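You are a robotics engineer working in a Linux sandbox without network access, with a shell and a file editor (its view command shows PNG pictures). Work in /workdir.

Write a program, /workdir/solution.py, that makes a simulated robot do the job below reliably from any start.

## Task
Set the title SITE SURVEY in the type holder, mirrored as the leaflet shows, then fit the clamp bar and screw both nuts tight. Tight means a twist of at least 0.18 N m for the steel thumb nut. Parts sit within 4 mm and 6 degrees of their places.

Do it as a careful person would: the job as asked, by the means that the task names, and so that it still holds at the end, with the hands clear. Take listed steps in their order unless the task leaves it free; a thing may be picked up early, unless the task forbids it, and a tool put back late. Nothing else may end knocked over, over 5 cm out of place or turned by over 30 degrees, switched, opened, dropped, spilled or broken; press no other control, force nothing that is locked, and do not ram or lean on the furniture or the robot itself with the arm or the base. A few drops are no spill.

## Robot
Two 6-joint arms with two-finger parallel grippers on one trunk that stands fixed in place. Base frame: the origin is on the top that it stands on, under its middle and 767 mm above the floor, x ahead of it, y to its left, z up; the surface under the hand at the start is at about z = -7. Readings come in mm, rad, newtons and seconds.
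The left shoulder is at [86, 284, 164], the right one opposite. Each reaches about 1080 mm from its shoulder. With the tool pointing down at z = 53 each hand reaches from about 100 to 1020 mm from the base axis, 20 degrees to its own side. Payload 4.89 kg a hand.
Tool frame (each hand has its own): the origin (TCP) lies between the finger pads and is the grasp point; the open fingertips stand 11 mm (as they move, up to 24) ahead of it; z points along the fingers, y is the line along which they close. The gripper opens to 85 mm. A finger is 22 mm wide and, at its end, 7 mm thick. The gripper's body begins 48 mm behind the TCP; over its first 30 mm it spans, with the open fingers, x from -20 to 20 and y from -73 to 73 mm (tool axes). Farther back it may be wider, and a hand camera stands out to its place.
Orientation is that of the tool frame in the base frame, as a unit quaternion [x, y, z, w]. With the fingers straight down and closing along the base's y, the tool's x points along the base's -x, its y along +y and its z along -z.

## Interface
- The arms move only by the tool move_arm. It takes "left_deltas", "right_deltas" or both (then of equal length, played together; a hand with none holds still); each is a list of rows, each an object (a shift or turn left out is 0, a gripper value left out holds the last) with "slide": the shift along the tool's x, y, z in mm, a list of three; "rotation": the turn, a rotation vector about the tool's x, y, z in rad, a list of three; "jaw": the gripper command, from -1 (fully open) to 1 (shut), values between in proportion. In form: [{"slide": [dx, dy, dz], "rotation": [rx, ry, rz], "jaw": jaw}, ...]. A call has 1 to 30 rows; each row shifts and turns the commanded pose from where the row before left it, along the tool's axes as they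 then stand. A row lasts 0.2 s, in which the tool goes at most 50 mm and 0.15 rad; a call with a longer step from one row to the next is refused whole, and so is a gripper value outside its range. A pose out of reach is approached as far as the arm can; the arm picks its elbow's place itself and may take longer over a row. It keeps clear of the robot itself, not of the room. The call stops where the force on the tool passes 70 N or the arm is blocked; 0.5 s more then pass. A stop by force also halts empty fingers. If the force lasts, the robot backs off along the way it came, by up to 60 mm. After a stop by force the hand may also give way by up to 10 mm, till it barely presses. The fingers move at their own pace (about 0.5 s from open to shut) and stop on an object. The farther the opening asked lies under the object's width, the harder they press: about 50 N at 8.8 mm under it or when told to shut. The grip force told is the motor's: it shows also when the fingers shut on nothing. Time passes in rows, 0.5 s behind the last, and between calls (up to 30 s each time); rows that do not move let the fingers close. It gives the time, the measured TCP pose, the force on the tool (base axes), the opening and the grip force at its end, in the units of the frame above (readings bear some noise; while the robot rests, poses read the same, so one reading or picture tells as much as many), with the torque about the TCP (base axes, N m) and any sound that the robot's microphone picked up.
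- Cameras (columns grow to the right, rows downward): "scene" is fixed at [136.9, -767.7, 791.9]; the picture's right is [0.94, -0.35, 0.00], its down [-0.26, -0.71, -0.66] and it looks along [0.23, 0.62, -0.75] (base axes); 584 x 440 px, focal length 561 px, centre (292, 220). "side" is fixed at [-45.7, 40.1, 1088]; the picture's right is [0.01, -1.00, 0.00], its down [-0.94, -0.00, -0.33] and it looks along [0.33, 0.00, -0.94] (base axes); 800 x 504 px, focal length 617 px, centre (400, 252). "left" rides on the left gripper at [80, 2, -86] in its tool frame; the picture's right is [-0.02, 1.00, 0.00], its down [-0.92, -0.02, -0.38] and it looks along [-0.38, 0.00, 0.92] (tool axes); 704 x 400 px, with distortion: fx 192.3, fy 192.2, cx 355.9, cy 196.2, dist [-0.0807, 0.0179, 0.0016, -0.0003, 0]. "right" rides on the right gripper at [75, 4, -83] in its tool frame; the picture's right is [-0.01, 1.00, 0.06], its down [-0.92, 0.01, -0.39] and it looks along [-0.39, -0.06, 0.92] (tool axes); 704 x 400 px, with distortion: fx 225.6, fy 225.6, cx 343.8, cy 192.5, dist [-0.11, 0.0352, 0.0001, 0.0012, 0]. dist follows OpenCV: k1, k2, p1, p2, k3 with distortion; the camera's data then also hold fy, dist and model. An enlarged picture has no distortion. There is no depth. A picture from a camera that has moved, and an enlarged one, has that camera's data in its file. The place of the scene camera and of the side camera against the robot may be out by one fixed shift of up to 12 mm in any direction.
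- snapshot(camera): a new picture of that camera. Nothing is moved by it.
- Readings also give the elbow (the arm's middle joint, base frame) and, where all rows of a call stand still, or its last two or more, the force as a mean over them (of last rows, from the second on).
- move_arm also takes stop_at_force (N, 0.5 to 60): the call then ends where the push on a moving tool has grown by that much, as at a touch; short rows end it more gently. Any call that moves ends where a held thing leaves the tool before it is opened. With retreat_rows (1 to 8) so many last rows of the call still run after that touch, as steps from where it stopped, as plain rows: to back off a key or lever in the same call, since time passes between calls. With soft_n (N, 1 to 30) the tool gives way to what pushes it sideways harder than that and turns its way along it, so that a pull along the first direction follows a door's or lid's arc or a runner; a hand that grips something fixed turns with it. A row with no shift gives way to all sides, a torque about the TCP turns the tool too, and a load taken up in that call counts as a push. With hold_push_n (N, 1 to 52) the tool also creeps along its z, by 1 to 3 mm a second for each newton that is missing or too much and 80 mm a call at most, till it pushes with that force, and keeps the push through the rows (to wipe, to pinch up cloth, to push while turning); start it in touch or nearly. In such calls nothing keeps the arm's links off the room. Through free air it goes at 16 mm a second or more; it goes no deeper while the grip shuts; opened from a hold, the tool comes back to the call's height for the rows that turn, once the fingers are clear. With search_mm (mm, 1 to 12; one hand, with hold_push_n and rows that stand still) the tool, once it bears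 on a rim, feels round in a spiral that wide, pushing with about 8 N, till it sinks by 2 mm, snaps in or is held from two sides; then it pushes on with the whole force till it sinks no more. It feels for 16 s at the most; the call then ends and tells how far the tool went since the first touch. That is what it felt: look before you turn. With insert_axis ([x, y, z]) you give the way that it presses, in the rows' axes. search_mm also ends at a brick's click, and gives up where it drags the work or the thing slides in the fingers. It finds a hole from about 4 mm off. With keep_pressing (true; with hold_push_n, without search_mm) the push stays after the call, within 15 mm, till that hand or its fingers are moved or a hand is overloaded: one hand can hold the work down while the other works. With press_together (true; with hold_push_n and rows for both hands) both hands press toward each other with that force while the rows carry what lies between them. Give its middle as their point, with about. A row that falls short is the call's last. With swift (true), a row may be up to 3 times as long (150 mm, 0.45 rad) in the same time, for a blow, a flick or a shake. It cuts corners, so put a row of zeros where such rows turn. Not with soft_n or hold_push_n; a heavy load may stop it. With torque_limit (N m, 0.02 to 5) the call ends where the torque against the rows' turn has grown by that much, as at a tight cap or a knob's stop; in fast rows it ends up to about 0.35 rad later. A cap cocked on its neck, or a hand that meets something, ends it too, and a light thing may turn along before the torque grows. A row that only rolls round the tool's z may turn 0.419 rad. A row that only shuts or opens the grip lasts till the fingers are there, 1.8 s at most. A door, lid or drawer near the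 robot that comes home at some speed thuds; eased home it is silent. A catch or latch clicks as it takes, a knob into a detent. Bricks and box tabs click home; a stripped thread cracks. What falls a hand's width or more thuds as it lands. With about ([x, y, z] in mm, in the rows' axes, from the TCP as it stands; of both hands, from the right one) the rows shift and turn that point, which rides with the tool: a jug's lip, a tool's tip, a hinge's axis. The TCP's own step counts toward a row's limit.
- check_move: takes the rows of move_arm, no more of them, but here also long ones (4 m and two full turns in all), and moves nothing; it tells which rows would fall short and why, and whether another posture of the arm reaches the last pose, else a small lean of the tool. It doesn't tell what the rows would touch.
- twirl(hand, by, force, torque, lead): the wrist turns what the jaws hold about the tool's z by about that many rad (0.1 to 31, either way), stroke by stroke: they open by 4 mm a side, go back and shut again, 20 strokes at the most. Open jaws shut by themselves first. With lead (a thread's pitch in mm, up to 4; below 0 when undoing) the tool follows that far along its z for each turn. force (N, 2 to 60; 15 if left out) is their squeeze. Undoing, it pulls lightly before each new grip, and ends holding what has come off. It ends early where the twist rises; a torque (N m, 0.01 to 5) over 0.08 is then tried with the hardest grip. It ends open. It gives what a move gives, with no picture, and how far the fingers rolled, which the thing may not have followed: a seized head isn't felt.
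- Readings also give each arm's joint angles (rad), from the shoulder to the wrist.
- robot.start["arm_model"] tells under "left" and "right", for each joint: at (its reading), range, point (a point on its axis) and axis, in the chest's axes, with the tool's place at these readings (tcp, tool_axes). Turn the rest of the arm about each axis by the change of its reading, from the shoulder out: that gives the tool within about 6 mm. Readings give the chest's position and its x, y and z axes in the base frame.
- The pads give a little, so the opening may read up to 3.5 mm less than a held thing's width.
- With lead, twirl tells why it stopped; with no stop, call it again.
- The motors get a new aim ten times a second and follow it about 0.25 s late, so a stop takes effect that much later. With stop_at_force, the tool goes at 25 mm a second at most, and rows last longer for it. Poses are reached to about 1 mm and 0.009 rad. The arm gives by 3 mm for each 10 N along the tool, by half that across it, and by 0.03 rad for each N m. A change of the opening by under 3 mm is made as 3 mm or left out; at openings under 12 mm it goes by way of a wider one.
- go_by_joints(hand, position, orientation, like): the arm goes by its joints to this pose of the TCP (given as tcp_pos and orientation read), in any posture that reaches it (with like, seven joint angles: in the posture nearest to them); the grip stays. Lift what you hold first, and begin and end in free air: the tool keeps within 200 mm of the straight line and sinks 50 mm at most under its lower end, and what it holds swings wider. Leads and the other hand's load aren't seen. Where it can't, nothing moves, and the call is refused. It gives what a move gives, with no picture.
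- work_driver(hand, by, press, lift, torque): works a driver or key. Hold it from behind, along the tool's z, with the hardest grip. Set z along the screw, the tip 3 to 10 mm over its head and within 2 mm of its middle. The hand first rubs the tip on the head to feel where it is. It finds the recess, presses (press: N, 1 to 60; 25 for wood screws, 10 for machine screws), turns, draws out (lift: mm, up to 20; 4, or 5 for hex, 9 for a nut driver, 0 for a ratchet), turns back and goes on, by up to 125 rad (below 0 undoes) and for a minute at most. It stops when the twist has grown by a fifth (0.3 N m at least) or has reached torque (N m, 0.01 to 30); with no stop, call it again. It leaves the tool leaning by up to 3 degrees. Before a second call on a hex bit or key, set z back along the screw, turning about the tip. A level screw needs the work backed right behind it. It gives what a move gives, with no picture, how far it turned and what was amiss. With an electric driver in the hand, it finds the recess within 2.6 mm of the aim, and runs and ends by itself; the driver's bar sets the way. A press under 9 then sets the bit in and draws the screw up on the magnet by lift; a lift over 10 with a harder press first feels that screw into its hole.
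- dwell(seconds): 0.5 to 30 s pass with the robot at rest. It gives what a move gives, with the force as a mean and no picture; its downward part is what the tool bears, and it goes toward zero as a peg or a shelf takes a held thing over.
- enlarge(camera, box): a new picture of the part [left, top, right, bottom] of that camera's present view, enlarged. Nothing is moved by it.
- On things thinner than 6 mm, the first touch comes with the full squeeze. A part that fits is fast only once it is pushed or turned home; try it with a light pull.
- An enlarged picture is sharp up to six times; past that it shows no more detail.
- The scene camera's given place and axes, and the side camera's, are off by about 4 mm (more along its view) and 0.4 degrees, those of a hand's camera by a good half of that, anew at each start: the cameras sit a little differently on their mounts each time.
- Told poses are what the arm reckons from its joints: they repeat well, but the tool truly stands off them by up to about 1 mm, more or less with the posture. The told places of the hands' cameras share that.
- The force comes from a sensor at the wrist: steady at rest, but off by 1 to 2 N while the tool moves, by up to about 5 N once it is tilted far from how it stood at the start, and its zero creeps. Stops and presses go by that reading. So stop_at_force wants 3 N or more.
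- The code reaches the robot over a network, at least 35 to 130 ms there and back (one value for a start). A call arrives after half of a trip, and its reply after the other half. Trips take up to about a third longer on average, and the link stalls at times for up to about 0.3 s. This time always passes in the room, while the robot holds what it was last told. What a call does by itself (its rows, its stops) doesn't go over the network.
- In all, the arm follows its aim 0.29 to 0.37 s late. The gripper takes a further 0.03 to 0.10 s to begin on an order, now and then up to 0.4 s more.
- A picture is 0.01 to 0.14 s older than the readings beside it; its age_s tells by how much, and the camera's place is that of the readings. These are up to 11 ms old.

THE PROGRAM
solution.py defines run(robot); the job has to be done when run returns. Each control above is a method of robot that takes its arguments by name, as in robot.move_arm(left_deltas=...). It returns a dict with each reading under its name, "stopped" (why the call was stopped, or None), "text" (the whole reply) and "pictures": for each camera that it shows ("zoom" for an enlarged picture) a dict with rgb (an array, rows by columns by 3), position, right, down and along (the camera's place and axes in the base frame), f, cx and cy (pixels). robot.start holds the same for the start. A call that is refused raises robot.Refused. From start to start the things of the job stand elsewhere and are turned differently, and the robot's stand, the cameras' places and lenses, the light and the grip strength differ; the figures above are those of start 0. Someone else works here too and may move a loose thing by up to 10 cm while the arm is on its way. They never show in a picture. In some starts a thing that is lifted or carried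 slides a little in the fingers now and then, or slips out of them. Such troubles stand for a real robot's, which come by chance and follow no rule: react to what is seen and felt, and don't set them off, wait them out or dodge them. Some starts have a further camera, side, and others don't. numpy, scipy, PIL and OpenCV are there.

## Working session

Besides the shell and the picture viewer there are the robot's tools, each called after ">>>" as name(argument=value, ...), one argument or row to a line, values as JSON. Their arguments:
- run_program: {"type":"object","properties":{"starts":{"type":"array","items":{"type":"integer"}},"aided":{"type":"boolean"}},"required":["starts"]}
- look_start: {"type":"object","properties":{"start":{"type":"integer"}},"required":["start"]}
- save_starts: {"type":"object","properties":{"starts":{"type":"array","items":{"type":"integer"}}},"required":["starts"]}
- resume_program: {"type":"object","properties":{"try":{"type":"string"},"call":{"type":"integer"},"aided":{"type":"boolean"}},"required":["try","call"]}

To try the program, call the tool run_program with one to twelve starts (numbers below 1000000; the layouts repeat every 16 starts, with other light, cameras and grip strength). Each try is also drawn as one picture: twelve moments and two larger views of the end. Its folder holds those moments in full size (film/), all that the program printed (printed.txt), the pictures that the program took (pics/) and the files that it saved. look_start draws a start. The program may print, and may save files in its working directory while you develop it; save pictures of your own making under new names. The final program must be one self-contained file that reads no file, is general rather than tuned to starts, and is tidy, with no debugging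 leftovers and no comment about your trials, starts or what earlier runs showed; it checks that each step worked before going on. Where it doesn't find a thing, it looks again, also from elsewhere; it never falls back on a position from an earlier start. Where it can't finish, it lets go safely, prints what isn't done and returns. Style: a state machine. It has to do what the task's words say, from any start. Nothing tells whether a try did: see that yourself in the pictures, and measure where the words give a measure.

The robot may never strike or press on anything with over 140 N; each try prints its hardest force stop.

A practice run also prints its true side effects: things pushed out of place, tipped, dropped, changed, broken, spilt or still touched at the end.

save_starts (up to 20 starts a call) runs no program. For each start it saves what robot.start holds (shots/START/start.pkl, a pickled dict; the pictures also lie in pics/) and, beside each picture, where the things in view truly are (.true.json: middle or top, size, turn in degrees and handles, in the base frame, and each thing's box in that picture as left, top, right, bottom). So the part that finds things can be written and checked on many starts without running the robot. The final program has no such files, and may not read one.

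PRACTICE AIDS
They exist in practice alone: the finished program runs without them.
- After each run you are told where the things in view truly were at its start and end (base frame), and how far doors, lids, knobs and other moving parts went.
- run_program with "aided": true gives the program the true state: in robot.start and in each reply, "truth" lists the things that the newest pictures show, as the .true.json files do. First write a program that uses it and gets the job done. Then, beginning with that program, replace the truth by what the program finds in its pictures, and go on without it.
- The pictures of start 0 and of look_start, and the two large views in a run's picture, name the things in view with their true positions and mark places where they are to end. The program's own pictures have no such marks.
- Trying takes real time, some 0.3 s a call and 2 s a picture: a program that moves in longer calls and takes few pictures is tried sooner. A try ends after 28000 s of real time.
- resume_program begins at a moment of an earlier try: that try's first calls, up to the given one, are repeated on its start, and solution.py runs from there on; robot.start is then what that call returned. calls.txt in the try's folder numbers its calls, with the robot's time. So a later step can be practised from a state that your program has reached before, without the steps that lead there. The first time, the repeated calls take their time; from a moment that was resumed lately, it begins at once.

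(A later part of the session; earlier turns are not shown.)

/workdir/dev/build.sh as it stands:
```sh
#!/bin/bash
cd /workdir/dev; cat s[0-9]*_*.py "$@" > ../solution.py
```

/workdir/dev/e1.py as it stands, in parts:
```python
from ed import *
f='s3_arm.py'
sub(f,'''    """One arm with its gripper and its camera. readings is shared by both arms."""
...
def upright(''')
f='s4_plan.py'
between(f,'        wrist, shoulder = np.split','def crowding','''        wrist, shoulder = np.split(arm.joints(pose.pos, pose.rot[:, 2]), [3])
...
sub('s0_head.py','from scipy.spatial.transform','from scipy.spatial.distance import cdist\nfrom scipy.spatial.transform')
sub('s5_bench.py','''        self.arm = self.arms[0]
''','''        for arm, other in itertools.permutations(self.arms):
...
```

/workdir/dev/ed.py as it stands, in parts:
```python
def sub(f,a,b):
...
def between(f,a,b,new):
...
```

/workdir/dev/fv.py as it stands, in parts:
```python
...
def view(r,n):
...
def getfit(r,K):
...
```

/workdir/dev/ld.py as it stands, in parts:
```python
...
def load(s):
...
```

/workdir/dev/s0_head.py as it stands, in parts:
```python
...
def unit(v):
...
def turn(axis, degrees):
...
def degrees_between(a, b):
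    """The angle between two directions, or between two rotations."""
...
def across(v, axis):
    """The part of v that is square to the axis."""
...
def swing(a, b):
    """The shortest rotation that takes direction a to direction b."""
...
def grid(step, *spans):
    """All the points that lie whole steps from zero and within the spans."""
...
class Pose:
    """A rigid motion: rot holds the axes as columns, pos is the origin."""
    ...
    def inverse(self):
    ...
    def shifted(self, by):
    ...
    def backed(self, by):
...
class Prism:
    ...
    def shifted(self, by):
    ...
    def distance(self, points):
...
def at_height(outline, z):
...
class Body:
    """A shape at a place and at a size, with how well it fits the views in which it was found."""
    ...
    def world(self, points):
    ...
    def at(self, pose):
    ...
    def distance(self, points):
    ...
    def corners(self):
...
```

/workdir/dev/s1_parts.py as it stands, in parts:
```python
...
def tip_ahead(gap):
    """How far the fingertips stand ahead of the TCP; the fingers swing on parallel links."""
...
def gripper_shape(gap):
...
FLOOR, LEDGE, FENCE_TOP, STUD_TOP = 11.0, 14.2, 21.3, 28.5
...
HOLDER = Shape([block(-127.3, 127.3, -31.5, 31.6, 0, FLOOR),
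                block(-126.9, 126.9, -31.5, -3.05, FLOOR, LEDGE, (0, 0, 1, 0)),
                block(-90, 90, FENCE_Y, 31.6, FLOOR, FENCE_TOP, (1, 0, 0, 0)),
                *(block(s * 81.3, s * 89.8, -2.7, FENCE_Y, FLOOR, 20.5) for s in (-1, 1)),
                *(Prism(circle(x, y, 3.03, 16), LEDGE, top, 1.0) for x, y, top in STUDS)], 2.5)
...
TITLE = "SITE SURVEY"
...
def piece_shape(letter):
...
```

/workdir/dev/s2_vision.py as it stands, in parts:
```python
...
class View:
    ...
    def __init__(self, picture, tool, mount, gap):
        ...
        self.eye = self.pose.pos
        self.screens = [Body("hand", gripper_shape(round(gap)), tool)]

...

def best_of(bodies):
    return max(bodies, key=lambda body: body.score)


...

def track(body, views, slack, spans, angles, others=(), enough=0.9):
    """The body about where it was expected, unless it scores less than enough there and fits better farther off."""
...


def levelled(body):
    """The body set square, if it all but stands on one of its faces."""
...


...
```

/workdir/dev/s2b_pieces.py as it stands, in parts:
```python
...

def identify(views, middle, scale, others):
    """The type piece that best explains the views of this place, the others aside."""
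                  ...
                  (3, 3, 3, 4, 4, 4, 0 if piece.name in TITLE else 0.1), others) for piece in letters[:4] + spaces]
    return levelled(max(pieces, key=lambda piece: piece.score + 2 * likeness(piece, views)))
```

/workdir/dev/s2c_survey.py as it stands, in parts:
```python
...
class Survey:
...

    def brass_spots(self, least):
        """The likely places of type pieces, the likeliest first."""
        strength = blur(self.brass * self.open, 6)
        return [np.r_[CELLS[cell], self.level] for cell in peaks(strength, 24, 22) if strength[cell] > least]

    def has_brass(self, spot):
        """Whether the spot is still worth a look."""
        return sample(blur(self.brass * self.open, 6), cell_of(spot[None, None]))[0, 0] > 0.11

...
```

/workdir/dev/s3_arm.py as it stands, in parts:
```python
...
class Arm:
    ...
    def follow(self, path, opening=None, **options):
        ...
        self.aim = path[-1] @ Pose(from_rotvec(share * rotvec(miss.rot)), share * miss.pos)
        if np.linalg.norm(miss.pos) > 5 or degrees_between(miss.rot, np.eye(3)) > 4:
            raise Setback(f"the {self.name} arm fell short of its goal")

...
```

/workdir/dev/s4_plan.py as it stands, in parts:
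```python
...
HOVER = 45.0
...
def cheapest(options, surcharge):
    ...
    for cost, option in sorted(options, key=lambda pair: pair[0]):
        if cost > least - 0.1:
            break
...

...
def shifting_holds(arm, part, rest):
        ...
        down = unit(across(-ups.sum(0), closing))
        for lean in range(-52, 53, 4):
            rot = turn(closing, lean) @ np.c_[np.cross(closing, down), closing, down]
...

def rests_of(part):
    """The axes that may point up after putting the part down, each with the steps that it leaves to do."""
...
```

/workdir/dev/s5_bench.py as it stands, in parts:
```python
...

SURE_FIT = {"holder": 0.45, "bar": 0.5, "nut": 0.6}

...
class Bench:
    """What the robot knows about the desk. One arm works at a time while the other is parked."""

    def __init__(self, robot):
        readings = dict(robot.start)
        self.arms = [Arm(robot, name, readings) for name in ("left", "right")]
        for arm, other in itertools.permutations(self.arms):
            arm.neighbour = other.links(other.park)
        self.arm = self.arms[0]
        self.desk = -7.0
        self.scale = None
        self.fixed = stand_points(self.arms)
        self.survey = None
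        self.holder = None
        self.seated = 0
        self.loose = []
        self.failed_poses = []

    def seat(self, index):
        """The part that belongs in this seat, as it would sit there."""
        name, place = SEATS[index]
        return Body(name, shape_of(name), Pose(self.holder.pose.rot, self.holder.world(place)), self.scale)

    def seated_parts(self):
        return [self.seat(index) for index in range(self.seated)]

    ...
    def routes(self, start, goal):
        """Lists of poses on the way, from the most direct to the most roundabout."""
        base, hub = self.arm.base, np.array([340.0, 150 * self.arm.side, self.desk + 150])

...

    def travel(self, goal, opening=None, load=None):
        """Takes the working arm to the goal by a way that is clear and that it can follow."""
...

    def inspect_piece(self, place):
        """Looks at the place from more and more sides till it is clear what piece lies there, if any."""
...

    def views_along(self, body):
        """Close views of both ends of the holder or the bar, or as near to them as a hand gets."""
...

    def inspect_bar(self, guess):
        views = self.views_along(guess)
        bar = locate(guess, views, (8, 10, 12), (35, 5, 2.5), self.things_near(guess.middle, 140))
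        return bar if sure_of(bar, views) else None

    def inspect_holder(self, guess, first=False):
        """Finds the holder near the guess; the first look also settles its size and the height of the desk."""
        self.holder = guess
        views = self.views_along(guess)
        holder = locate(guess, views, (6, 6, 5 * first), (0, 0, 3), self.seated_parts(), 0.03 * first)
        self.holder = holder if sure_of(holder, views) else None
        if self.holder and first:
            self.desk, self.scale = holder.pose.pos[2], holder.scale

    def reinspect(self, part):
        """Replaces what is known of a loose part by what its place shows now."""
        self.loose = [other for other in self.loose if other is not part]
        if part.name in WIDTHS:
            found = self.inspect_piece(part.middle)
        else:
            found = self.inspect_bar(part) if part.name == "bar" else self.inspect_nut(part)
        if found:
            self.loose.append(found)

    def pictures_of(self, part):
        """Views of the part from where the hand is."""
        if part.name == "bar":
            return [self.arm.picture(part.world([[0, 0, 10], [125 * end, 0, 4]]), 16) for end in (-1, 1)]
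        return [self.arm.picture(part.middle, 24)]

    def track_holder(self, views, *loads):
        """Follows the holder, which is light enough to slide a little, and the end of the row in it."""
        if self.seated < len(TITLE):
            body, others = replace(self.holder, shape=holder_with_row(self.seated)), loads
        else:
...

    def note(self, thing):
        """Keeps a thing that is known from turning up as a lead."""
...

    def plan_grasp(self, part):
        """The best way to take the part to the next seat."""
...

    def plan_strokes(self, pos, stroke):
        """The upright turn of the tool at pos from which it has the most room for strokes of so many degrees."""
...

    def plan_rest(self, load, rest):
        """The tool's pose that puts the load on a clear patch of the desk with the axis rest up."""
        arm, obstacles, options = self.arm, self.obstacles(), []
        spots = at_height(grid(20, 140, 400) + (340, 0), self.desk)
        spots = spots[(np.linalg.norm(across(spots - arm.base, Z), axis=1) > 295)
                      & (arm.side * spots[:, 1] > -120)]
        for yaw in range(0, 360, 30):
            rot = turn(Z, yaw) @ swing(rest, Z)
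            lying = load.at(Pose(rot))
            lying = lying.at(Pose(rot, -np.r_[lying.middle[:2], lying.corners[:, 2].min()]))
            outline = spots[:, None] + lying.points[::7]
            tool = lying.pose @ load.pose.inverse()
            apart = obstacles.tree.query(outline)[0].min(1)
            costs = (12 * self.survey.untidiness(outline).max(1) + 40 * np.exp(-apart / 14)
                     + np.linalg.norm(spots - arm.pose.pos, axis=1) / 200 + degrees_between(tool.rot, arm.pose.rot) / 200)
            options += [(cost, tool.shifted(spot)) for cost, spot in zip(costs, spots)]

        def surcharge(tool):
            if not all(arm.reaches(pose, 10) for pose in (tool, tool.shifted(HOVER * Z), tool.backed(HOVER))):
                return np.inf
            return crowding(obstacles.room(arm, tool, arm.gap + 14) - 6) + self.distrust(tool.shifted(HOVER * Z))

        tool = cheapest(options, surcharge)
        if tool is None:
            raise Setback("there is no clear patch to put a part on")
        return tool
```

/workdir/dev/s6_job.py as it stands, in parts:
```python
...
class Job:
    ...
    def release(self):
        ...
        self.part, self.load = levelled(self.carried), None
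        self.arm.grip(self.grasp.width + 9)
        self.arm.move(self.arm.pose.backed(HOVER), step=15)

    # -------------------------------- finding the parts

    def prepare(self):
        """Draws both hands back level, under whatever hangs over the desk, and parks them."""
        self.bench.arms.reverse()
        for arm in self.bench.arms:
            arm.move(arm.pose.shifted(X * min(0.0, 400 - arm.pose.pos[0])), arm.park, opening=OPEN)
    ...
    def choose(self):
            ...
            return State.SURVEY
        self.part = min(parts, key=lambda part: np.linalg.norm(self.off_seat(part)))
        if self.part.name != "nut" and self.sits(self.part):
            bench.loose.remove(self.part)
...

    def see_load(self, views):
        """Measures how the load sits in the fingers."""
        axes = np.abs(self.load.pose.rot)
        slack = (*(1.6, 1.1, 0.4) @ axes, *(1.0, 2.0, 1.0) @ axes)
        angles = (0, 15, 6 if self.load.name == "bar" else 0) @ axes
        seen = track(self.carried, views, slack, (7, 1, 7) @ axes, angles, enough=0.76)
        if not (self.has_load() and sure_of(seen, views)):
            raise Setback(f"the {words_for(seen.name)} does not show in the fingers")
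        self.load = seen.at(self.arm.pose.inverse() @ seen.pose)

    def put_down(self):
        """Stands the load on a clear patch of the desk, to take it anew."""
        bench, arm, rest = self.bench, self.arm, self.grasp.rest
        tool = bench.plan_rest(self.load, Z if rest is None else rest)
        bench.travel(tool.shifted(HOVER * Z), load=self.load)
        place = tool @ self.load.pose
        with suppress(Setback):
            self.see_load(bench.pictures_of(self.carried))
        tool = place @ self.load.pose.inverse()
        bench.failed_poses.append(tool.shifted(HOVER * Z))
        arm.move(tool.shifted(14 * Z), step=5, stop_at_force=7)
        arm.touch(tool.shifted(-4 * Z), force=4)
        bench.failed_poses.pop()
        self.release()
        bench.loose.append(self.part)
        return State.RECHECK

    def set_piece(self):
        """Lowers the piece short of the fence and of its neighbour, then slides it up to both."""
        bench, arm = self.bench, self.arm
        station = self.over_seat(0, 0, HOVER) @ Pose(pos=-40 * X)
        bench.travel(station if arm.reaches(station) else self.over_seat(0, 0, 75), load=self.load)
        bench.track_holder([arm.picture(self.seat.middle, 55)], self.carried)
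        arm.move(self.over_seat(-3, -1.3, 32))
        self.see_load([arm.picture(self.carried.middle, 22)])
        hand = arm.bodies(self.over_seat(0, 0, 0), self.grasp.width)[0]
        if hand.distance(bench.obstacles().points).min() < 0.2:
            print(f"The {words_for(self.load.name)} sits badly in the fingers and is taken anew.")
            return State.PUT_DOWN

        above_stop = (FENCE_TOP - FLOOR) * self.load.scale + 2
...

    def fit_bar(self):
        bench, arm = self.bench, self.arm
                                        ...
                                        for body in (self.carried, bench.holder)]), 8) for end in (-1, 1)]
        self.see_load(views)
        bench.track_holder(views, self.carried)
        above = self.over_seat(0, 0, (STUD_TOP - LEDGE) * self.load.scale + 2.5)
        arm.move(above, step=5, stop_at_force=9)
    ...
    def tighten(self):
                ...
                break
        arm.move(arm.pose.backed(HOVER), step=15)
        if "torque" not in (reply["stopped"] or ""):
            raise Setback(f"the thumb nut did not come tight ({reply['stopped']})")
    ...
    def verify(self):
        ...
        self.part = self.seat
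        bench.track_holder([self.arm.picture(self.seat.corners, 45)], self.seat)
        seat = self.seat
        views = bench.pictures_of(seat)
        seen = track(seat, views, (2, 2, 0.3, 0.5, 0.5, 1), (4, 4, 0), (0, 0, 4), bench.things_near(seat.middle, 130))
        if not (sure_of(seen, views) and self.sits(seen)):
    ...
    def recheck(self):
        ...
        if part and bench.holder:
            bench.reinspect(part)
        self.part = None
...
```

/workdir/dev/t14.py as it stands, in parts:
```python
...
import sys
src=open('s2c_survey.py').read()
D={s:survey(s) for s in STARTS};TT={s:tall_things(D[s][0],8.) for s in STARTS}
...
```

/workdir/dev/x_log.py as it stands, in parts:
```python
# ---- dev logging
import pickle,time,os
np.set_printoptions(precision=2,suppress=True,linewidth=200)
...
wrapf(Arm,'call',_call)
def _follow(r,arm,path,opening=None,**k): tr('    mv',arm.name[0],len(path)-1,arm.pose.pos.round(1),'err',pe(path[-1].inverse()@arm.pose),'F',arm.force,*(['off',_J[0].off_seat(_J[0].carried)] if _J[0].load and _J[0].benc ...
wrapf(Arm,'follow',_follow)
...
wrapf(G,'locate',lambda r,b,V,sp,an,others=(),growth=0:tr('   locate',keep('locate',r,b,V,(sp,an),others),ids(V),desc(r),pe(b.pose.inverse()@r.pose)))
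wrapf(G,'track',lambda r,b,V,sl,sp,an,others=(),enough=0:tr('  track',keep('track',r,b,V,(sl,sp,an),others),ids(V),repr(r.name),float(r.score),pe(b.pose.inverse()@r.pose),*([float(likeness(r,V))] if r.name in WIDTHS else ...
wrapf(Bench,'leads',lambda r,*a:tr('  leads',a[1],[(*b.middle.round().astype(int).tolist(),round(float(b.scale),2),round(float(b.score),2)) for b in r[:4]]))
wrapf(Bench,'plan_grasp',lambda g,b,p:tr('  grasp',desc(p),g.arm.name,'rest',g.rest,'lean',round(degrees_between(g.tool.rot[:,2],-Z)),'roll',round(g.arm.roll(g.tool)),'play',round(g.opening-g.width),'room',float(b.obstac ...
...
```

```bash
cd /workdir/dev; cat > e2.py <<'EOF'
from ed import *
sub('s3_arm.py','np.linalg.norm(miss.pos) > 5 or','np.linalg.norm(miss.pos) > 10 or')

f='s2_vision.py'
sub(f,'gripper_shape(round(gap)), tool)]','gripper_shape(round(gap) + 2 * (gap < 30)), tool)]')
between(f,'def track(','def levelled','''def refit(body, views, slack, others=()):
    """The body within the slack (mm along and degrees about its axes) of where it was expected."""
    return fit(seek([body], views, 0.5, slack[:3], others), views, FINE, (*slack, 0), others)


def track(body, views, slack, spans, angles, others=()):
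    """The body about where it was expected, unless it fits clearly better farther off."""
    near = refit(body, views, slack, others)
    if near.score > 0.9:
        return near
    far = locate(body, views, spans, angles, others)
    return far if far.score > near.score + 0.06 else near


def rated(body, views, others=()):
    """The body with the views, scored in each of them singly: the hand stands a little off in each."""
    counts = [len(showing(view, body, others)[0]) + 1 for view in views]
    scores = [fit(body, [view], FINE, (0.7, 0.7, 0.7, 0.3, 0.3, 0.3, 0), others).score for view in views]
    return replace(body, score=np.average(scores, weights=counts), views=tuple(views))


''')

f='s2b_pieces.py'
sub(f,'''def identify(''','''def yellowness(piece):
    """How strongly the piece shows the colour of brass in its views; grey is zero."""
    points = piece.world(piece.shape.middle + grid(2, 4, 6, 6))
    colours = np.log(np.vstack([sample(view.rgb, view.project(points[None]))[0] for view in piece.views]) + 12.0)
    return np.median(colours @ (0.5, 0.5, -1))


def identify(''')
sub(f,'''    return levelled(max(pieces, key=lambda piece: piece.score + 2 * likeness(piece, views)))''',
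'''    return rated(levelled(max(pieces, key=lambda piece: piece.score + 2 * likeness(piece, views))), views, others)''')

f='s2c_survey.py'
between(f,'    def brass_spots','    def has_brass','''    def brass_spots(self, least):
        """Stand-ins for type pieces at their likely places, the likeliest first."""
        strength, shape = blur(self.brass * self.open, 6), piece_shape(" ")
        return [Body("unknown", shape, Pose(pos=np.r_[CELLS[cell], self.level] - shape.middle), score=strength[cell])
                for cell in peaks(strength, 24, 22) if strength[cell] > least]

''')

f='s4_plan.py'
between(f,'        for lean in range(-52, 53, 4):','def rests_of','''        for lean, (clearance, cost) in itertools.product(range(-52, 53, 4), ((9.2, 0.0), (1.3, 1.0))):
            rot = turn(closing, lean) @ np.c_[np.cross(closing, down), closing, down]
            if max(degrees_between(-rot[:, 2], up) for up in ups) > MOST_LEAN:
                continue
            hold, raised = Pose(rot, middle * part.scale).backed(tip_ahead(width) - 3), 0.0
            for up in ups:
                hand, camera = arm.bodies(hold, width + 4)
                bulk = np.vstack([hand.corners[hand.shape.corners[:, 2] < -30], camera.corners])
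                floor = part.scale * (ground @ up).min()
                lift = max(0.0, floor + clearance - (hand.corners @ up).min(), floor + 10 - (bulk @ up).min())
                hold, raised = hold.shifted(lift * unit(across(up, closing))), raised + lift
            if raised < 6:
                yield hold, width, cost + abs(lean) / 30 + raised / 3


''')

f='s5_bench.py'
sub(f,'''        self.loose = []
''','''        self.loose = []
        self.blanks = []
''')
sub(f,'''    """What the robot knows about the desk. One arm works at a time while the other is parked."""
''','''    """What the robot knows about the desk. One arm works at a time while the other is parked.

    seated counts the seats that are filled and loose lists the parts that lie about. blanks are
    places that were inspected in vain, and failed_poses those of the tool that led to a setback.
    """
''')
between(f,'        base, hub = self.arm.base','    def travel(','''        arm = self.arm

        def aside(pose, height, radius):
            outward = across(pose.pos - arm.base, Z)
            rise = max(0.0, self.desk + height - pose.pos[2])
            pos = pose.pos + rise * Z + unit(outward) * max(0.0, radius - np.linalg.norm(outward))
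            return arm.posed(pos, pose.rot[:, 2], arm.roll(pose))

        yield []
        for height in (0, 100, 130, 180):
            middle = np.array([360, 150 * arm.side, self.desk + max(height, 80)])
            hub = [arm.posed(middle, -Z, arm.roll(pose)) for pose in (start, goal)]
            for radius, stops in ((0, []), (290, []), (350, []), (0, hub), (290, hub)):
                yield [aside(start, height, 0), aside(start, height, radius), *stops,
                       aside(goal, height, radius), aside(goal, height, 0)]

''')
between(f,'    def inspect_piece(','    def views_along','''    def inspect_piece(self, guess):
        """Looks at the place from more and more sides till it is clear what piece lies there, if any."""
        place = guess.middle
        views, others = [self.look(place, 32, [])], self.things_near(place, 40)
        while len(views) < 4:
            views.append(self.look(place, 30, views))
            piece = identify(views, place, self.scale, others)
            marks, yellow = likeness(piece, views), yellowness(piece)
            if marks < 0.2 and (piece.score < 0.38 + 0.05 * len(views) or yellow < 0.08):
                return None
            if piece.score > 0.62 and marks > 0.2 or piece.name == " " and piece.score > 0.85 and len(views) > 2:
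                break
            place = (place + piece.middle) / 2
        if piece.corners[:, 2].min() < self.desk - 5 or any(other.distance(piece.middle)[0] < 2 for other in others):
            return None
        clear = piece.score > 0.76 and yellow > 0.6 if piece.name == " " else piece.score > 0.62 and marks > 0.035
        return piece if clear else replace(piece, name="unknown")

    def inspect_nut(self, guess):
        views, others = [], self.things_near(guess.middle, 40)
        for _ in range(2):
            views.append(self.look(guess.middle, 30, views))
        nut = locate(guess, views, (10, 10, 10), (4, 4, 0), others)
        if nut.score < 0.6:
            nut = best_of([nut, locate(guess, views, (10, 10, 10), (30, 30, 0), others)])
        nut = rated(levelled(nut), views, others)
        return nut if sure_of(nut, views) else None

''')
between(f,'    def inspect_bar(','    def pictures_of','''    def inspect_bar(self, guess):
        views, others = self.views_along(guess), self.things_near(guess.middle, 140)
        bar = rated(locate(guess, views, (8, 10, 12), (35, 5, 2.5), others), views, others)
        return replace(bar, views=()) if sure_of(bar, views) else None

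    def inspect_holder(self, guess):
        """Finds the holder near the guess; the first look also settles its size and the height of the desk."""
        self.holder = guess
        views, others = self.views_along(guess), self.seated_parts()
        if self.scale is None:
            guess = guess.at(guess.pose.shifted((self.desk - guess.pose.pos[2]) * Z))
            sizes = [search(replace(guess, scale=scale).turned(turn(Z, yaw)), views, 2.0, (10, 10, 14), (0, 0, 2.5))
                     for scale in SCALES for yaw in (0, 180)]
            holder = best_of([locate(sized, views, (3, 3, 3), (0, 0, 1), growth=0.015) for sized in ranked(sizes)[:5]])
        else:
            holder = locate(guess, views, (8, 8, 0), (0, 0, 4), others)
        self.holder = holder if sure_of(rated(holder, views, others), views) else None
        if self.holder:
            self.desk, self.scale = holder.pose.pos[2], holder.scale

    def inspect(self, guess):
        """Replaces a lead, or what is known of a loose part, by what its place shows now."""
        self.loose = [other for other in self.loose if other is not guess]
        part = {"bar": self.inspect_bar, "nut": self.inspect_nut}.get(guess.name, self.inspect_piece)(guess)
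        if part:
            self.loose.append(part)
            self.note(part)
        else:
            self.blanks.append(guess)

''')
between(f,'        if self.seated < len(TITLE):\n            body, others','    def note(','''        count, parts = min(self.seated, len(TITLE)), self.seated_parts()
        seen = track(replace(self.holder, shape=holder_with_row(count)), views,
                     (2, 2, 0, 0, 0, 0.7), (6, 6, 0), (0, 0, 4), [*parts[count:], *loads])
        if not sure_of(seen, views):
            raise Setback("the holder is not where it was")
        self.holder = self.holder.at(seen.pose)
        if count == len(TITLE):
            self.holder = refit(self.holder, views, (2.5, 0.6, 0, 0, 0, 0.3), [*parts, *loads])

    def leads(self, name, shape, scales, yaws, count):
        """The places where the survey shows something like this shape."""
        found, leads = [], []
        for scale in scales:
            for guess in self.survey.matches(Body(name, shape, Pose(pos=(self.desk + 3) * Z), scale), yaws, count):
                found.append(search(guess, self.survey.views_of(guess.points), 1.5, (6, 6, 12), (0, 0, 1.5)))
        for body in ranked(found):
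            if all(np.hypot(*(body.middle - lead.middle)[:2]) > 15 for lead in leads):
                leads.append(body)
        return leads

    def likeliest(self, leads, count):
        """The best of the leads; those that are far out or were followed in vain before count less."""

        def merit(lead):
            vain = sum(blank.name == lead.name and np.hypot(*(blank.middle - lead.middle)[:2]) < 15
                       for blank in self.blanks)
            return lead.score * 0.7 ** (vain + (not within_work(lead.middle)))

        return sorted(leads, key=merit, reverse=True)[:count]

    def find_holder(self):
        scales = [self.scale] if self.scale else SCALES[::2]
        for lead in self.likeliest(self.leads("holder", HOLDER, scales, range(0, 360, 3), 4), 2):
            self.inspect_holder(lead.at(lead.pose.shifted((self.desk - lead.pose.pos[2]) * Z)))
            if self.holder:
                return
            self.blanks.append(lead)

    def find_parts(self):
        """Follows the survey's leads to the bar, the nuts and the type pieces that are still missing."""
        scales = [self.scale]
        self.loose = [part for part in self.loose if part.name != "unknown"]
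        for thing in self.things():
            self.note(thing)
        if "bar" in self.missing():
            self.follow_up(self.likeliest(self.leads("bar", BAR, scales, range(0, 180, 2), 6), 2), {"bar"})
        if "nut" in self.missing():
            self.follow_up(self.likeliest(self.leads("nut", NUT, scales, [0], 24), 6), {"nut"})
        if set(TITLE) & set(self.missing()):
            spots = [spot for spot in self.survey.brass_spots(0.27) if within_work(spot.middle)]
            self.follow_up(sorted(spots, key=lambda spot: -self.arm.side * spot.middle[1]))
            self.follow_up(self.likeliest(self.survey.brass_spots(0.12), 8), set(TITLE))

    def follow_up(self, leads, wanted=None):
        """Inspects the leads, all of them or till nothing of what is wanted is missing."""
        for lead in leads:
            if wanted and not wanted & set(self.missing()):
                return
            try:
                if lead.name != "unknown" or self.survey.has_brass(lead.middle):
                    self.inspect(lead)
            except Setback as setback:
                print(f"A place could not be inspected: {setback}.")

''')
sub(f,'''            guess = guess.at(guess.pose.shifted((self.desk - guess.pose.pos[2]) * Z))
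            sizes''','''            sizes''')
sub(f,'''SURE_FIT = {''','''SCALES = np.arange(0.88, 1.13, 0.015)
SURE_FIT = {''')
sub('s2_vision.py','''def best_of(bodies):
    return max(bodies, key=lambda body: body.score)
''','''def ranked(bodies):
    return sorted(bodies, key=lambda body: -body.score)


def best_of(bodies):
    return ranked(bodies)[0]
''')
between(f,'    def plan_grasp(','    def plan_strokes','''    def grasps(self, part):
        """The ways to take the part toward the next seat, each with a cost."""
        seat, options = self.seat(self.seated), []
        holds, width = seating_holds(part)
        pairs = list(itertools.product(self.arms, holds))
        costs = [0.0 if part.name == "nut" else self.seat_cost(arm, seat.pose @ hold) for arm, hold in pairs]
        for (arm, hold), cost in zip(pairs, costs):
            if cost < np.inf and degrees_between(part.up, Z) < 45:
                options += [(cost - min(costs), Grasp(arm, alike, hold, width, width)) for alike in variants(part)]
        for arm, (rest, steps) in itertools.product(self.arms, rests_of(part)):
            options += [(5 * steps + cost, Grasp(arm, part, hold, width, width, rest))
                        for hold, width, cost in shifting_holds(arm, part, rest)]
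        return [(cost + extra, replace(grasp, opening=grasp.width + play))
                for cost, grasp in options for play, extra in ((14, 0.0), (6, 1.0))]

    def grasp_cost(self, grasp, obstacles):
        """The cost of getting the hand to the grasp."""
        arm, tool, hover = grasp.arm, grasp.tool, grasp.tool.backed(HOVER)
        if not (arm.reaches(tool, 4) and arm.reaches(hover, 4)):
            return np.inf
        if arm.bodies(tool, grasp.opening)[0].corners[:, 2].min() < self.desk:
            return np.inf
        stages = (hover, grasp.opening), (tool, grasp.opening), (tool, grasp.width)
        room = min(obstacles.room(arm, pose, gap) for pose, gap in stages)
        return crowding(room) + self.distrust(tool) + self.distrust(hover)

    def plan_grasp(self, part):
        obstacles = self.obstacles([thing for thing in self.things() if thing is not part])
        options = [(cost + self.arm_cost(grasp.arm, part.middle) / 2, grasp) for cost, grasp in self.grasps(part)]
        grasp = cheapest(options, lambda grasp: self.grasp_cost(grasp, obstacles) + 6 * roughness(grasp))
        if grasp is None:
            raise Setback(f"no hand gets at the {words_for(part.name)}")
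        return grasp

''')
between(f,'    def plan_rest(',None,'''    def plan_rest(self, load, rest):
        """The tool's pose that puts the load on a clear patch of the desk, with the axis rest up.

        The patch and the turn are such that the next grasp there takes the part a step further.
        """
        arm, obstacles, options = self.arm, self.obstacles(), []
        lying = load.at(Pose(swing(rest, Z)))
        lying = lying.at(lying.pose.shifted(-np.r_[lying.middle[:2], lying.corners[:, 2].min()]))
        onward = [grasp for cost, grasp in self.grasps(lying) if grasp.opening > grasp.width + 10
                  and (cost < 2 if rest[2] > 0.7 else grasp.rest[2] > 0.7)]
        spots = at_height(grid(20, 140, 400) + (360, 0), self.desk)
        spots = spots[(np.linalg.norm(across(spots - arm.base, Z), axis=1) > 295) & (arm.side * spots[:, 1] > -120)]
        for yaw in range(0, 360, 30):
            turned = lying.at(Pose(turn(Z, yaw)) @ lying.pose)
            outline = spots[:, None] + turned.points[::7]
            tool = turned.pose @ load.pose.inverse()
            apart = obstacles.tree.query(outline)[0].min(1)
            effort = np.linalg.norm(spots - arm.pose.pos, axis=1) + degrees_between(tool.rot, arm.pose.rot)
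            costs = 12 * self.survey.untidiness(outline).max(1) + 40 * np.exp(-apart / 14) + effort / 200
            options += [(cost, tool.shifted(spot)) for cost, spot in zip(costs, spots)]

        def leads_on(grasp, place):
            grasp = replace(grasp, part=grasp.part.at(place @ grasp.part.pose))
            return (self.arm_cost(grasp.arm, place.pos) < 5 and grasp.arm.reaches(grasp.tool, 14)
                    and self.grasp_cost(grasp, obstacles) < 1)

        def surcharge(tool):
            poses = tool, tool.shifted(HOVER * Z), tool.backed(HOVER)
            if not all(arm.reaches(pose, 10) for pose in poses):
                return np.inf
            cost = crowding(min(obstacles.room(arm, pose, arm.gap + 14) for pose in poses) - 6)
            place = tool @ load.pose @ lying.pose.inverse()
            if cost < np.inf and onward and not any(leads_on(grasp, place) for grasp in onward):
                cost += 4
            return cost + self.distrust(poses[1])

        tool = cheapest(options, surcharge)
        if tool is None:
            raise Setback("there is no clear patch to put a part on")
        return tool
''')
sub('s4_plan.py','''        if cost > least - 0.1:''','''        if cost >= least - 0.1:''')

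f='s6_job.py'
sub(f,'''        self.arm.grip(self.grasp.width + 9)
        self.arm.move(self.arm.pose.backed(HOVER), step=15)
''','''        self.arm.grip(self.grasp.width + 9)
        self.back_off()

    def back_off(self):
        """Draws the hand away along its fingers, or else straight up."""
        for way in (-self.arm.pose.rot[:, 2], Z):
            with suppress(Setback):
                return self.arm.move(self.arm.pose.shifted(HOVER * way), step=15)
''')
between(f,'        self.part = min(parts, key','        if self.part.name != "nut" and self.sits','''        placed = [part for part in parts if self.sits(part) or self.on_stud(part)]
        self.part = placed[0] if placed else parts[0 if self.tally["setbacks"] % 4 == 3 else -1]
''')
between(f,'    def see_load(','    def fit_bar','''    def see_load(self, views):
        """Measures how the load sits in the fingers; returns whether it is still as it was taken."""
        taken, tool, axes = self.carried, self.arm.pose, np.abs(self.load.pose.rot)
        seen = refit(taken, views, (*(1.6, 1.1, 0.4) @ axes, *(1.0, 2.0, 1.0) @ axes))
        lenience = max(0, self.tally[State.PUT_DOWN] - 1)
        shift = abs((seen.middle - taken.middle) @ tool.rot[:, 0])
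        firm = seen.score > 0.76 - 0.04 * lenience and shift < 1.3 + 0.25 * lenience
        if not firm:
            slid = taken.at(taken.pose.shifted(-4 * Z))
            angles = (0, 20, 5) if taken.name == "bar" else (0, 28, 0)
            seen = best_of([seen, locate(slid, views, (7, 1, 8) @ axes, angles @ axes)])
        if not (self.has_load() and sure_of(seen, views)):
            raise Setback(f"the {words_for(seen.name)} does not show in the fingers")
        self.load = seen.at(tool.inverse() @ seen.pose)
        return firm

    def retake(self):
        print(f"The {words_for(self.load.name)} sits badly in the fingers and is taken anew.")
        return State.PUT_DOWN

    def put_down(self):
        """Stands the load on a clear patch of the desk, to take it anew."""
        bench, arm, rest = self.bench, self.arm, self.grasp.rest
        tool = bench.plan_rest(self.load, Z if rest is None else rest)
        bench.travel(tool.shifted(HOVER * Z), load=self.load)
        place = tool @ self.load.pose
        with suppress(Setback):
            self.see_load(bench.pictures_of(self.carried))
        if not self.has_load():
            raise Setback(f"the {words_for(self.load.name)} has left the fingers")
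        bench.failed_poses.append(arm.pose)
        tool = place @ self.load.pose.inverse()
        arm.move(tool.shifted(16 * Z), step=5, stop_at_force=7)
        if not arm.touch(tool.shifted(-10 * Z), force=4):
            raise Setback(f"the {words_for(self.load.name)} does not meet the desk")
        bench.failed_poses.pop()
        self.release()
        bench.loose.append(self.part)
        return State.RECHECK

    def set_piece(self):
        """Lowers the piece short of the fence and of its neighbour, then slides it up to both."""
        bench, arm = self.bench, self.arm
        station = self.over_seat(0, 0, HOVER) @ Pose(pos=-40 * X)
        bench.travel(station if bench.seat_cost(arm, station) < 3 else self.over_seat(0, 0, 75), load=self.load)
        bench.track_holder([arm.picture(self.seat.middle, 55)], self.carried)
        arm.move(self.over_seat(-3, -1.3, 36))
        if not self.see_load([arm.picture(self.carried.middle, 24)]):
            return self.retake()
        if arm.bodies(self.over_seat(0, 0, 0), self.grasp.width)[0].distance(bench.obstacles().points).min() < 0.2:
            return self.retake()

        above_stop = (FENCE_TOP - FLOOR) * self.load.scale + 2
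        short = -0.2 if bench.seated == len(TITLE) - 1 else -2.5
        arm.move(self.over_seat(-3, -1.3, 28), self.over_seat(-3, -1.3, above_stop + 3),
                 self.over_seat(short, -1.3, above_stop), step=5, stop_at_force=9)
        arm.move(self.over_seat(short, -1.3, 6.5), self.over_seat(short, 0.3, 5.5), self.over_seat(short, 0.3, 1.2),
                 step=2, stop_at_force=9)
        for push in (0.6, 1.2, 1.8):
            if arm.touch(self.over_seat(push, 0, 0.6), force=9) or self.off_seat(self.carried)[0] > 0.1:
                break
        if self.off_seat(self.carried)[2] > 2.2:
            raise Setback(f"the {words_for(self.load.name)} does not go down into the channel")
        self.release()
        return State.VERIFY

''')
between(f,'        self.see_load(views)\n        if np.hypot','        bench.track_holder(views, self.carried)\n        arm.move(above_stud','''        firm = self.see_load(views)
        if not firm or np.hypot(*self.load.pose.pos[:2]) > 1.1 or degrees_between(self.load.up, -Z) > 3:
            return self.retake()
''')
sub(f,'''        arm.move(arm.pose.backed(HOVER), step=15)
        if "torque"''','''        self.back_off()
        if "torque"''')
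sub(f,'''            arm.move(arm.pose.backed(HOVER), step=15)
        return State.RECHECK''','''            self.back_off()
        return State.RECHECK''')
sub(f,'''        bench.track_holder([self.arm.picture(self.seat.corners, 45)], self.seat)
        seat = self.seat
        views = bench.pictures_of(seat)
''','''        bench.track_holder(bench.pictures_of(self.seat, 30), self.seat)
        seat = self.seat
        views = bench.pictures_of(seat)
''')
sub(f,'bench.reinspect(part)','bench.inspect(part)')
f='s5_bench.py'
between(f,'    def pictures_of','    def track_holder','''    def pictures_of(self, part, margin=0):
        """Views of the part from where the hand is."""
        if part.name == "bar":
            return [self.arm.picture(part.world([[0, 0, 10], [125 * end, 0, 4]]), 16 + margin / 2) for end in (-1, 1)]
        return [self.arm.picture(part.middle, 24 + margin)]

''')
f='x_log.py'
sub(f,"others=(),enough=0:","others=():")
sub(f,"wrapf(Bench,'leads',lambda r,*a:tr('  leads',a[1],","wrapf(G,'refit',lambda r,b,V,sl,others=():tr('   refit',keep('refit',r,b,V,(sl,),others),ids(V),repr(r.name),float(r.score),pe(b.pose.inverse()@r.pose)) if sys._getframe(2).f_code.co_name!='track' else 0)\nwrapf(Job,'see_load',lambda r,j,V:tr('  load firm',bool(r),j.load.middle.round(1),'tilt',float(degrees_between(j.load.pose.rot,j.grasp.hold.rot.T))))\nwrapf(Job,'after_setback',lambda r,j,s:tr('  at',j.arm.name,j.arm.pose.pos.round(),'lean',round(degrees_between(j.arm.pose.rot[:,2],-Z)),'roll',round(j.arm.roll(j.arm.pose)),'gap',j.arm.gap,'F',j.arm.force,*(['off',j.off_seat(j.carried)] if j.load and j.bench.holder else [])))\nwrapf(Bench,'likeliest',lambda r,*a:tr('  leads',r and r[0].name,")
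sub(f,"import pickle,time,os","import pickle,time,os,sys")
sub(f,"len(path)-1,arm.pose.pos.round(1),","len(path)-1,arm.pose.pos.round(1),*(['top',round(max(p.pos[2] for p in path))] if _J[0].load and len(path)>8 else []),")
EOF
python3 e2.py && ./build.sh x_log.py && (timeout 550 python3 t17.py "range(0,24)" > /tmp/a.txt 2>&1 &  timeout 550 python3 t17.py "range(24,48)" > /tmp/b.txt 2>&1; wait); cat /tmp/a.txt /tmp/b.txt | cut -c1-220
```

```text
0 S:shift l12 r22 I:shift l4 r14 E:shift l44 r13 S:shift l0 r12 V:shift l20 r25 nut:shift l20 r25 3s
1 U:shift l16 r19 R:shift l28 r9 Y:shift l4 r25 nut:shift l8 r25 3s
2 S:shift l4 r25 I:shift l0 r13 U(lying):shift l33 r14 R:shift l20 r25 3s
3 S:seat l0 r5 U:shift l24 r24 2s
4 S:shift l20 r13 S:shift l4 r21 U:shift l28 r16 R:shift l32 r15 V:shift l8 r22 Y:shift l4 r25 nut:shift l8 r20 2s
5 S:shift l16 r22 T:shift l0 r12 U:shift l4 r25 Y:shift l40 r17 2s
6 S:shift l20 r16 E:shift l0 r9 bar:shift l20 r16 2s
7 E:shift l24 r25  :seat l0 r5 S:shift l12 r18 2s
8 U:shift l24 r8 R:shift l16 r25 Y:shift l4 r25 2s
9 S:shift l16 r8 T:shift l16 r14 E:shift l16 r13  :shift l4 r15 S:shift l12 r16 R:shift l20 r4 E:shift l12 r19 Y:shift l40 r20 nut:shift l4 r25 3s
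10 I:shift l8 r25 T(lying):shift l37 r20 Y:shift l4 r25 2s
11 S:shift l8 r25 Y:shift l16 r25 bar:shift l8 r25 2s
12 S:shift l0 r12 V:shift l12 r25 bar:shift l24 r16 3s
13 S:shift l16 r20 T:shift l28 r17  :shift l8 r25 V:seat l0 r3 E(lying):shift l45 r25 3s
14  :shift l12 r14 U:shift l24 r20 R(lying):shift l45 r6 E:shift l16 r25 3s
15 S:shift l0 r25 I:seat l0 r4 E(lying):shift l29 r9 S:shift l0 r5 U:shift l0 r23 bar:shift l10 r25 nut:shift l4 r25 4s
16 S:shift l12 r18 I:shift l8 r25 E:shift l44 r13 S:shift l0 r12 V:shift l20 r25 nut:shift l20 r25 3s
17 U:shift l16 r19 R:shift l28 r9 Y:shift l4 r25 nut:shift l8 r25 3s
18 S:shift l4 r25 U(lying):shift l45 r9 R:shift l20 r17 2s
19 S:seat l0 r5 U:shift l24 r23 2s
20 S:shift l20 r13 S:shift l4 r21 U:shift l28 r16 R:shift l32 r15 V:shift l8 r25 Y:shift l4 r25 nut:shift l8 r20 3s
21 S:shift l16 r22 T:shift l0 r12 U:shift l4 r25 Y:shift l40 r17 2s
22 S:shift l20 r16 bar:shift l20 r16 2s
23 E:shift l24 r25  :seat l0 r5 S:shift l12 r25 2s
24 E:seat l0 r3 U:shift l32 r8 R:shift l16 r25 Y:shift l4 r22 3s
25 S:shift l16 r8 T:shift l16 r15 E:shift l16 r13  :shift l4 r15 S:shift l12 r16 R:shift l20 r4 E:shift l12 r21 Y:shift l40 r20 nut:shift l4 r25 3s
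26 I:shift l8 r25 T(lying):shift l33 r8 R(lying):shift l45 r24 Y:shift l4 r25 3s
27 S:shift l12 r25 Y:shift l16 r25 bar:shift l8 r25 2s
28 S:shift l0 r12 T:shift l8 r20 V:shift l12 r25 bar:shift l24 r17 3s
29 S:shift l16 r20 T(lying):shift l45 r25  :shift l4 r25 V:seat l0 r3 E(lying):shift l45 r18 3s
30  :shift l12 r14 U:shift l24 r19 R(lying):shift l41 r8 E:shift l16 r25 2s
31 S:shift l0 r25 I:seat l0 r3 E:shift l19 r9 S:shift l0 r5 U:shift l0 r23 bar:shift l10 r25 nut:shift l4 r25 4s
32 S:shift l12 r22 I:shift l8 r25 E:shift l44 r14 S:shift l0 r12 V:shift l20 r25 nut:shift l20 r25 3s
33 U:shift l16 r19 R:shift l28 r9 Y:shift l4 r25 nut:shift l8 r23 3s
34 S:shift l4 r25 U(lying):shift l45 r9 R:shift l24 r25 2s
35 S:seat l0 r5 U:shift l24 r24 2s
36 S:shift l20 r13 S:shift l8 r20 U:shift l28 r16 R:shift l32 r15 V:shift l8 r25 Y:shift l4 r25 nut:shift l8 r23 3s
37 S:shift l16 r22 T:shift l0 r12 U:shift l4 r25 Y:shift l40 r17 2s
38 S:shift l20 r16 E:shift l0 r9 bar:shift l20 r16 3s
39 E:shift l24 r25  :seat l0 r5 S:shift l12 r25 3s
40 U:shift l32 r8 R:shift l16 r25 Y:shift l4 r25 3s
41 S:shift l16 r8 T:shift l16 r15 E:shift l20 r13  :shift l4 r15 S:shift l12 r16 R:shift l20 r4 E:shift l12 r18 Y:shift l40 r20 nut:shift l4 r25 3s
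42 I:shift l8 r25 T(lying):shift l45 r25 R(lying):shift l45 r24 Y:shift l4 r25 3s
43 S:shift l8 r19 Y:shift l16 r25 bar:shift l8 r25 2s
44 S:shift l0 r12 T:seat l0 r6 V:shift l12 r25 bar:shift l24 r17 3s
45 S:shift l16 r20 T:shift l28 r20  :shift l4 r25 V:seat l0 r3 E(lying):shift l45 r25 3s
46  :shift l12 r14 U:shift l24 r19 R(lying):shift l45 r8 E:shift l16 r25 3s
47 S:shift l0 r25 I:seat l0 r4 E:shift l4 r8 S:shift l0 r5 U:shift l0 r23 bar:shift l10 r25 nut:shift l4 r25 4s
```

```bash
cd /workdir/dev; cat > t24.py <<'EOF'
from t22 import *
b,s=bench('017_start2');T=things(s)
h=[t for t in T if 'holder' in t['name']][0];sc=h['size'][0]/256;b.desk=h['foot_top_z'][0];b.scale=sc
b.holder=Body('holder',HOLDER,Pose(turn(Z,h['yaw']),[*h['centre'][:2],b.desk]),sc);b.seated=6
p=getfit('017_start2',13)[1]
for flip in (0,1):
    if flip: p=p.at(Pose(turn(X,180),(300,100,b.desk+23)))
    for i in range(4):
        b.loose=[p];t0=time.time();g=b.plan_grasp(p);print(g.arm.name,g.rest,round(degrees_between(g.tool.rot[:,2],-Z)))
        if g.rest is None: break
        b.arm=g.arm;b.loose=[];load=g.part.at(g.hold.inverse());b.arm.readings[b.arm.name+'_finger_gap']=20
        t=b.plan_rest(load,g.rest);p=load.at(t@load.pose);print('  ',p.middle.round(),p.up.round(2),'%.1fs'%(time.time()-t0))
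print([(l.middle.round(),round(l.score,2)) for l in b.likeliest(b.survey.brass_spots(.12),3)])
EOF
python3 t24.py; ./build.sh x_log.py; python3 -c "import ast;ast.parse(open('../solution.py').read())"
```

```text
left [-1. -0. -0.] 0
   [480.  80.   2.] [-1.  0.  0.] 1.0s
left [0. 0. 1.] 45
   [480. 120.   4.] [-0.  0.  1.] 0.8s
left None 0
left [0. 1. 0.] 45
   [480. 120.   4.] [0. 1. 0.] 0.9s
left [0. 0. 1.] 45
   [480. 120.   4.] [ 0. -0.  1.] 0.8s
left None 0
[(array([204.,  92.,   8.]), np.float64(0.91)), (array([166., 152.,   8.]), np.float64(0.89)), (array([ 190., -254.,    8.]), np.float64(0.87))]
```

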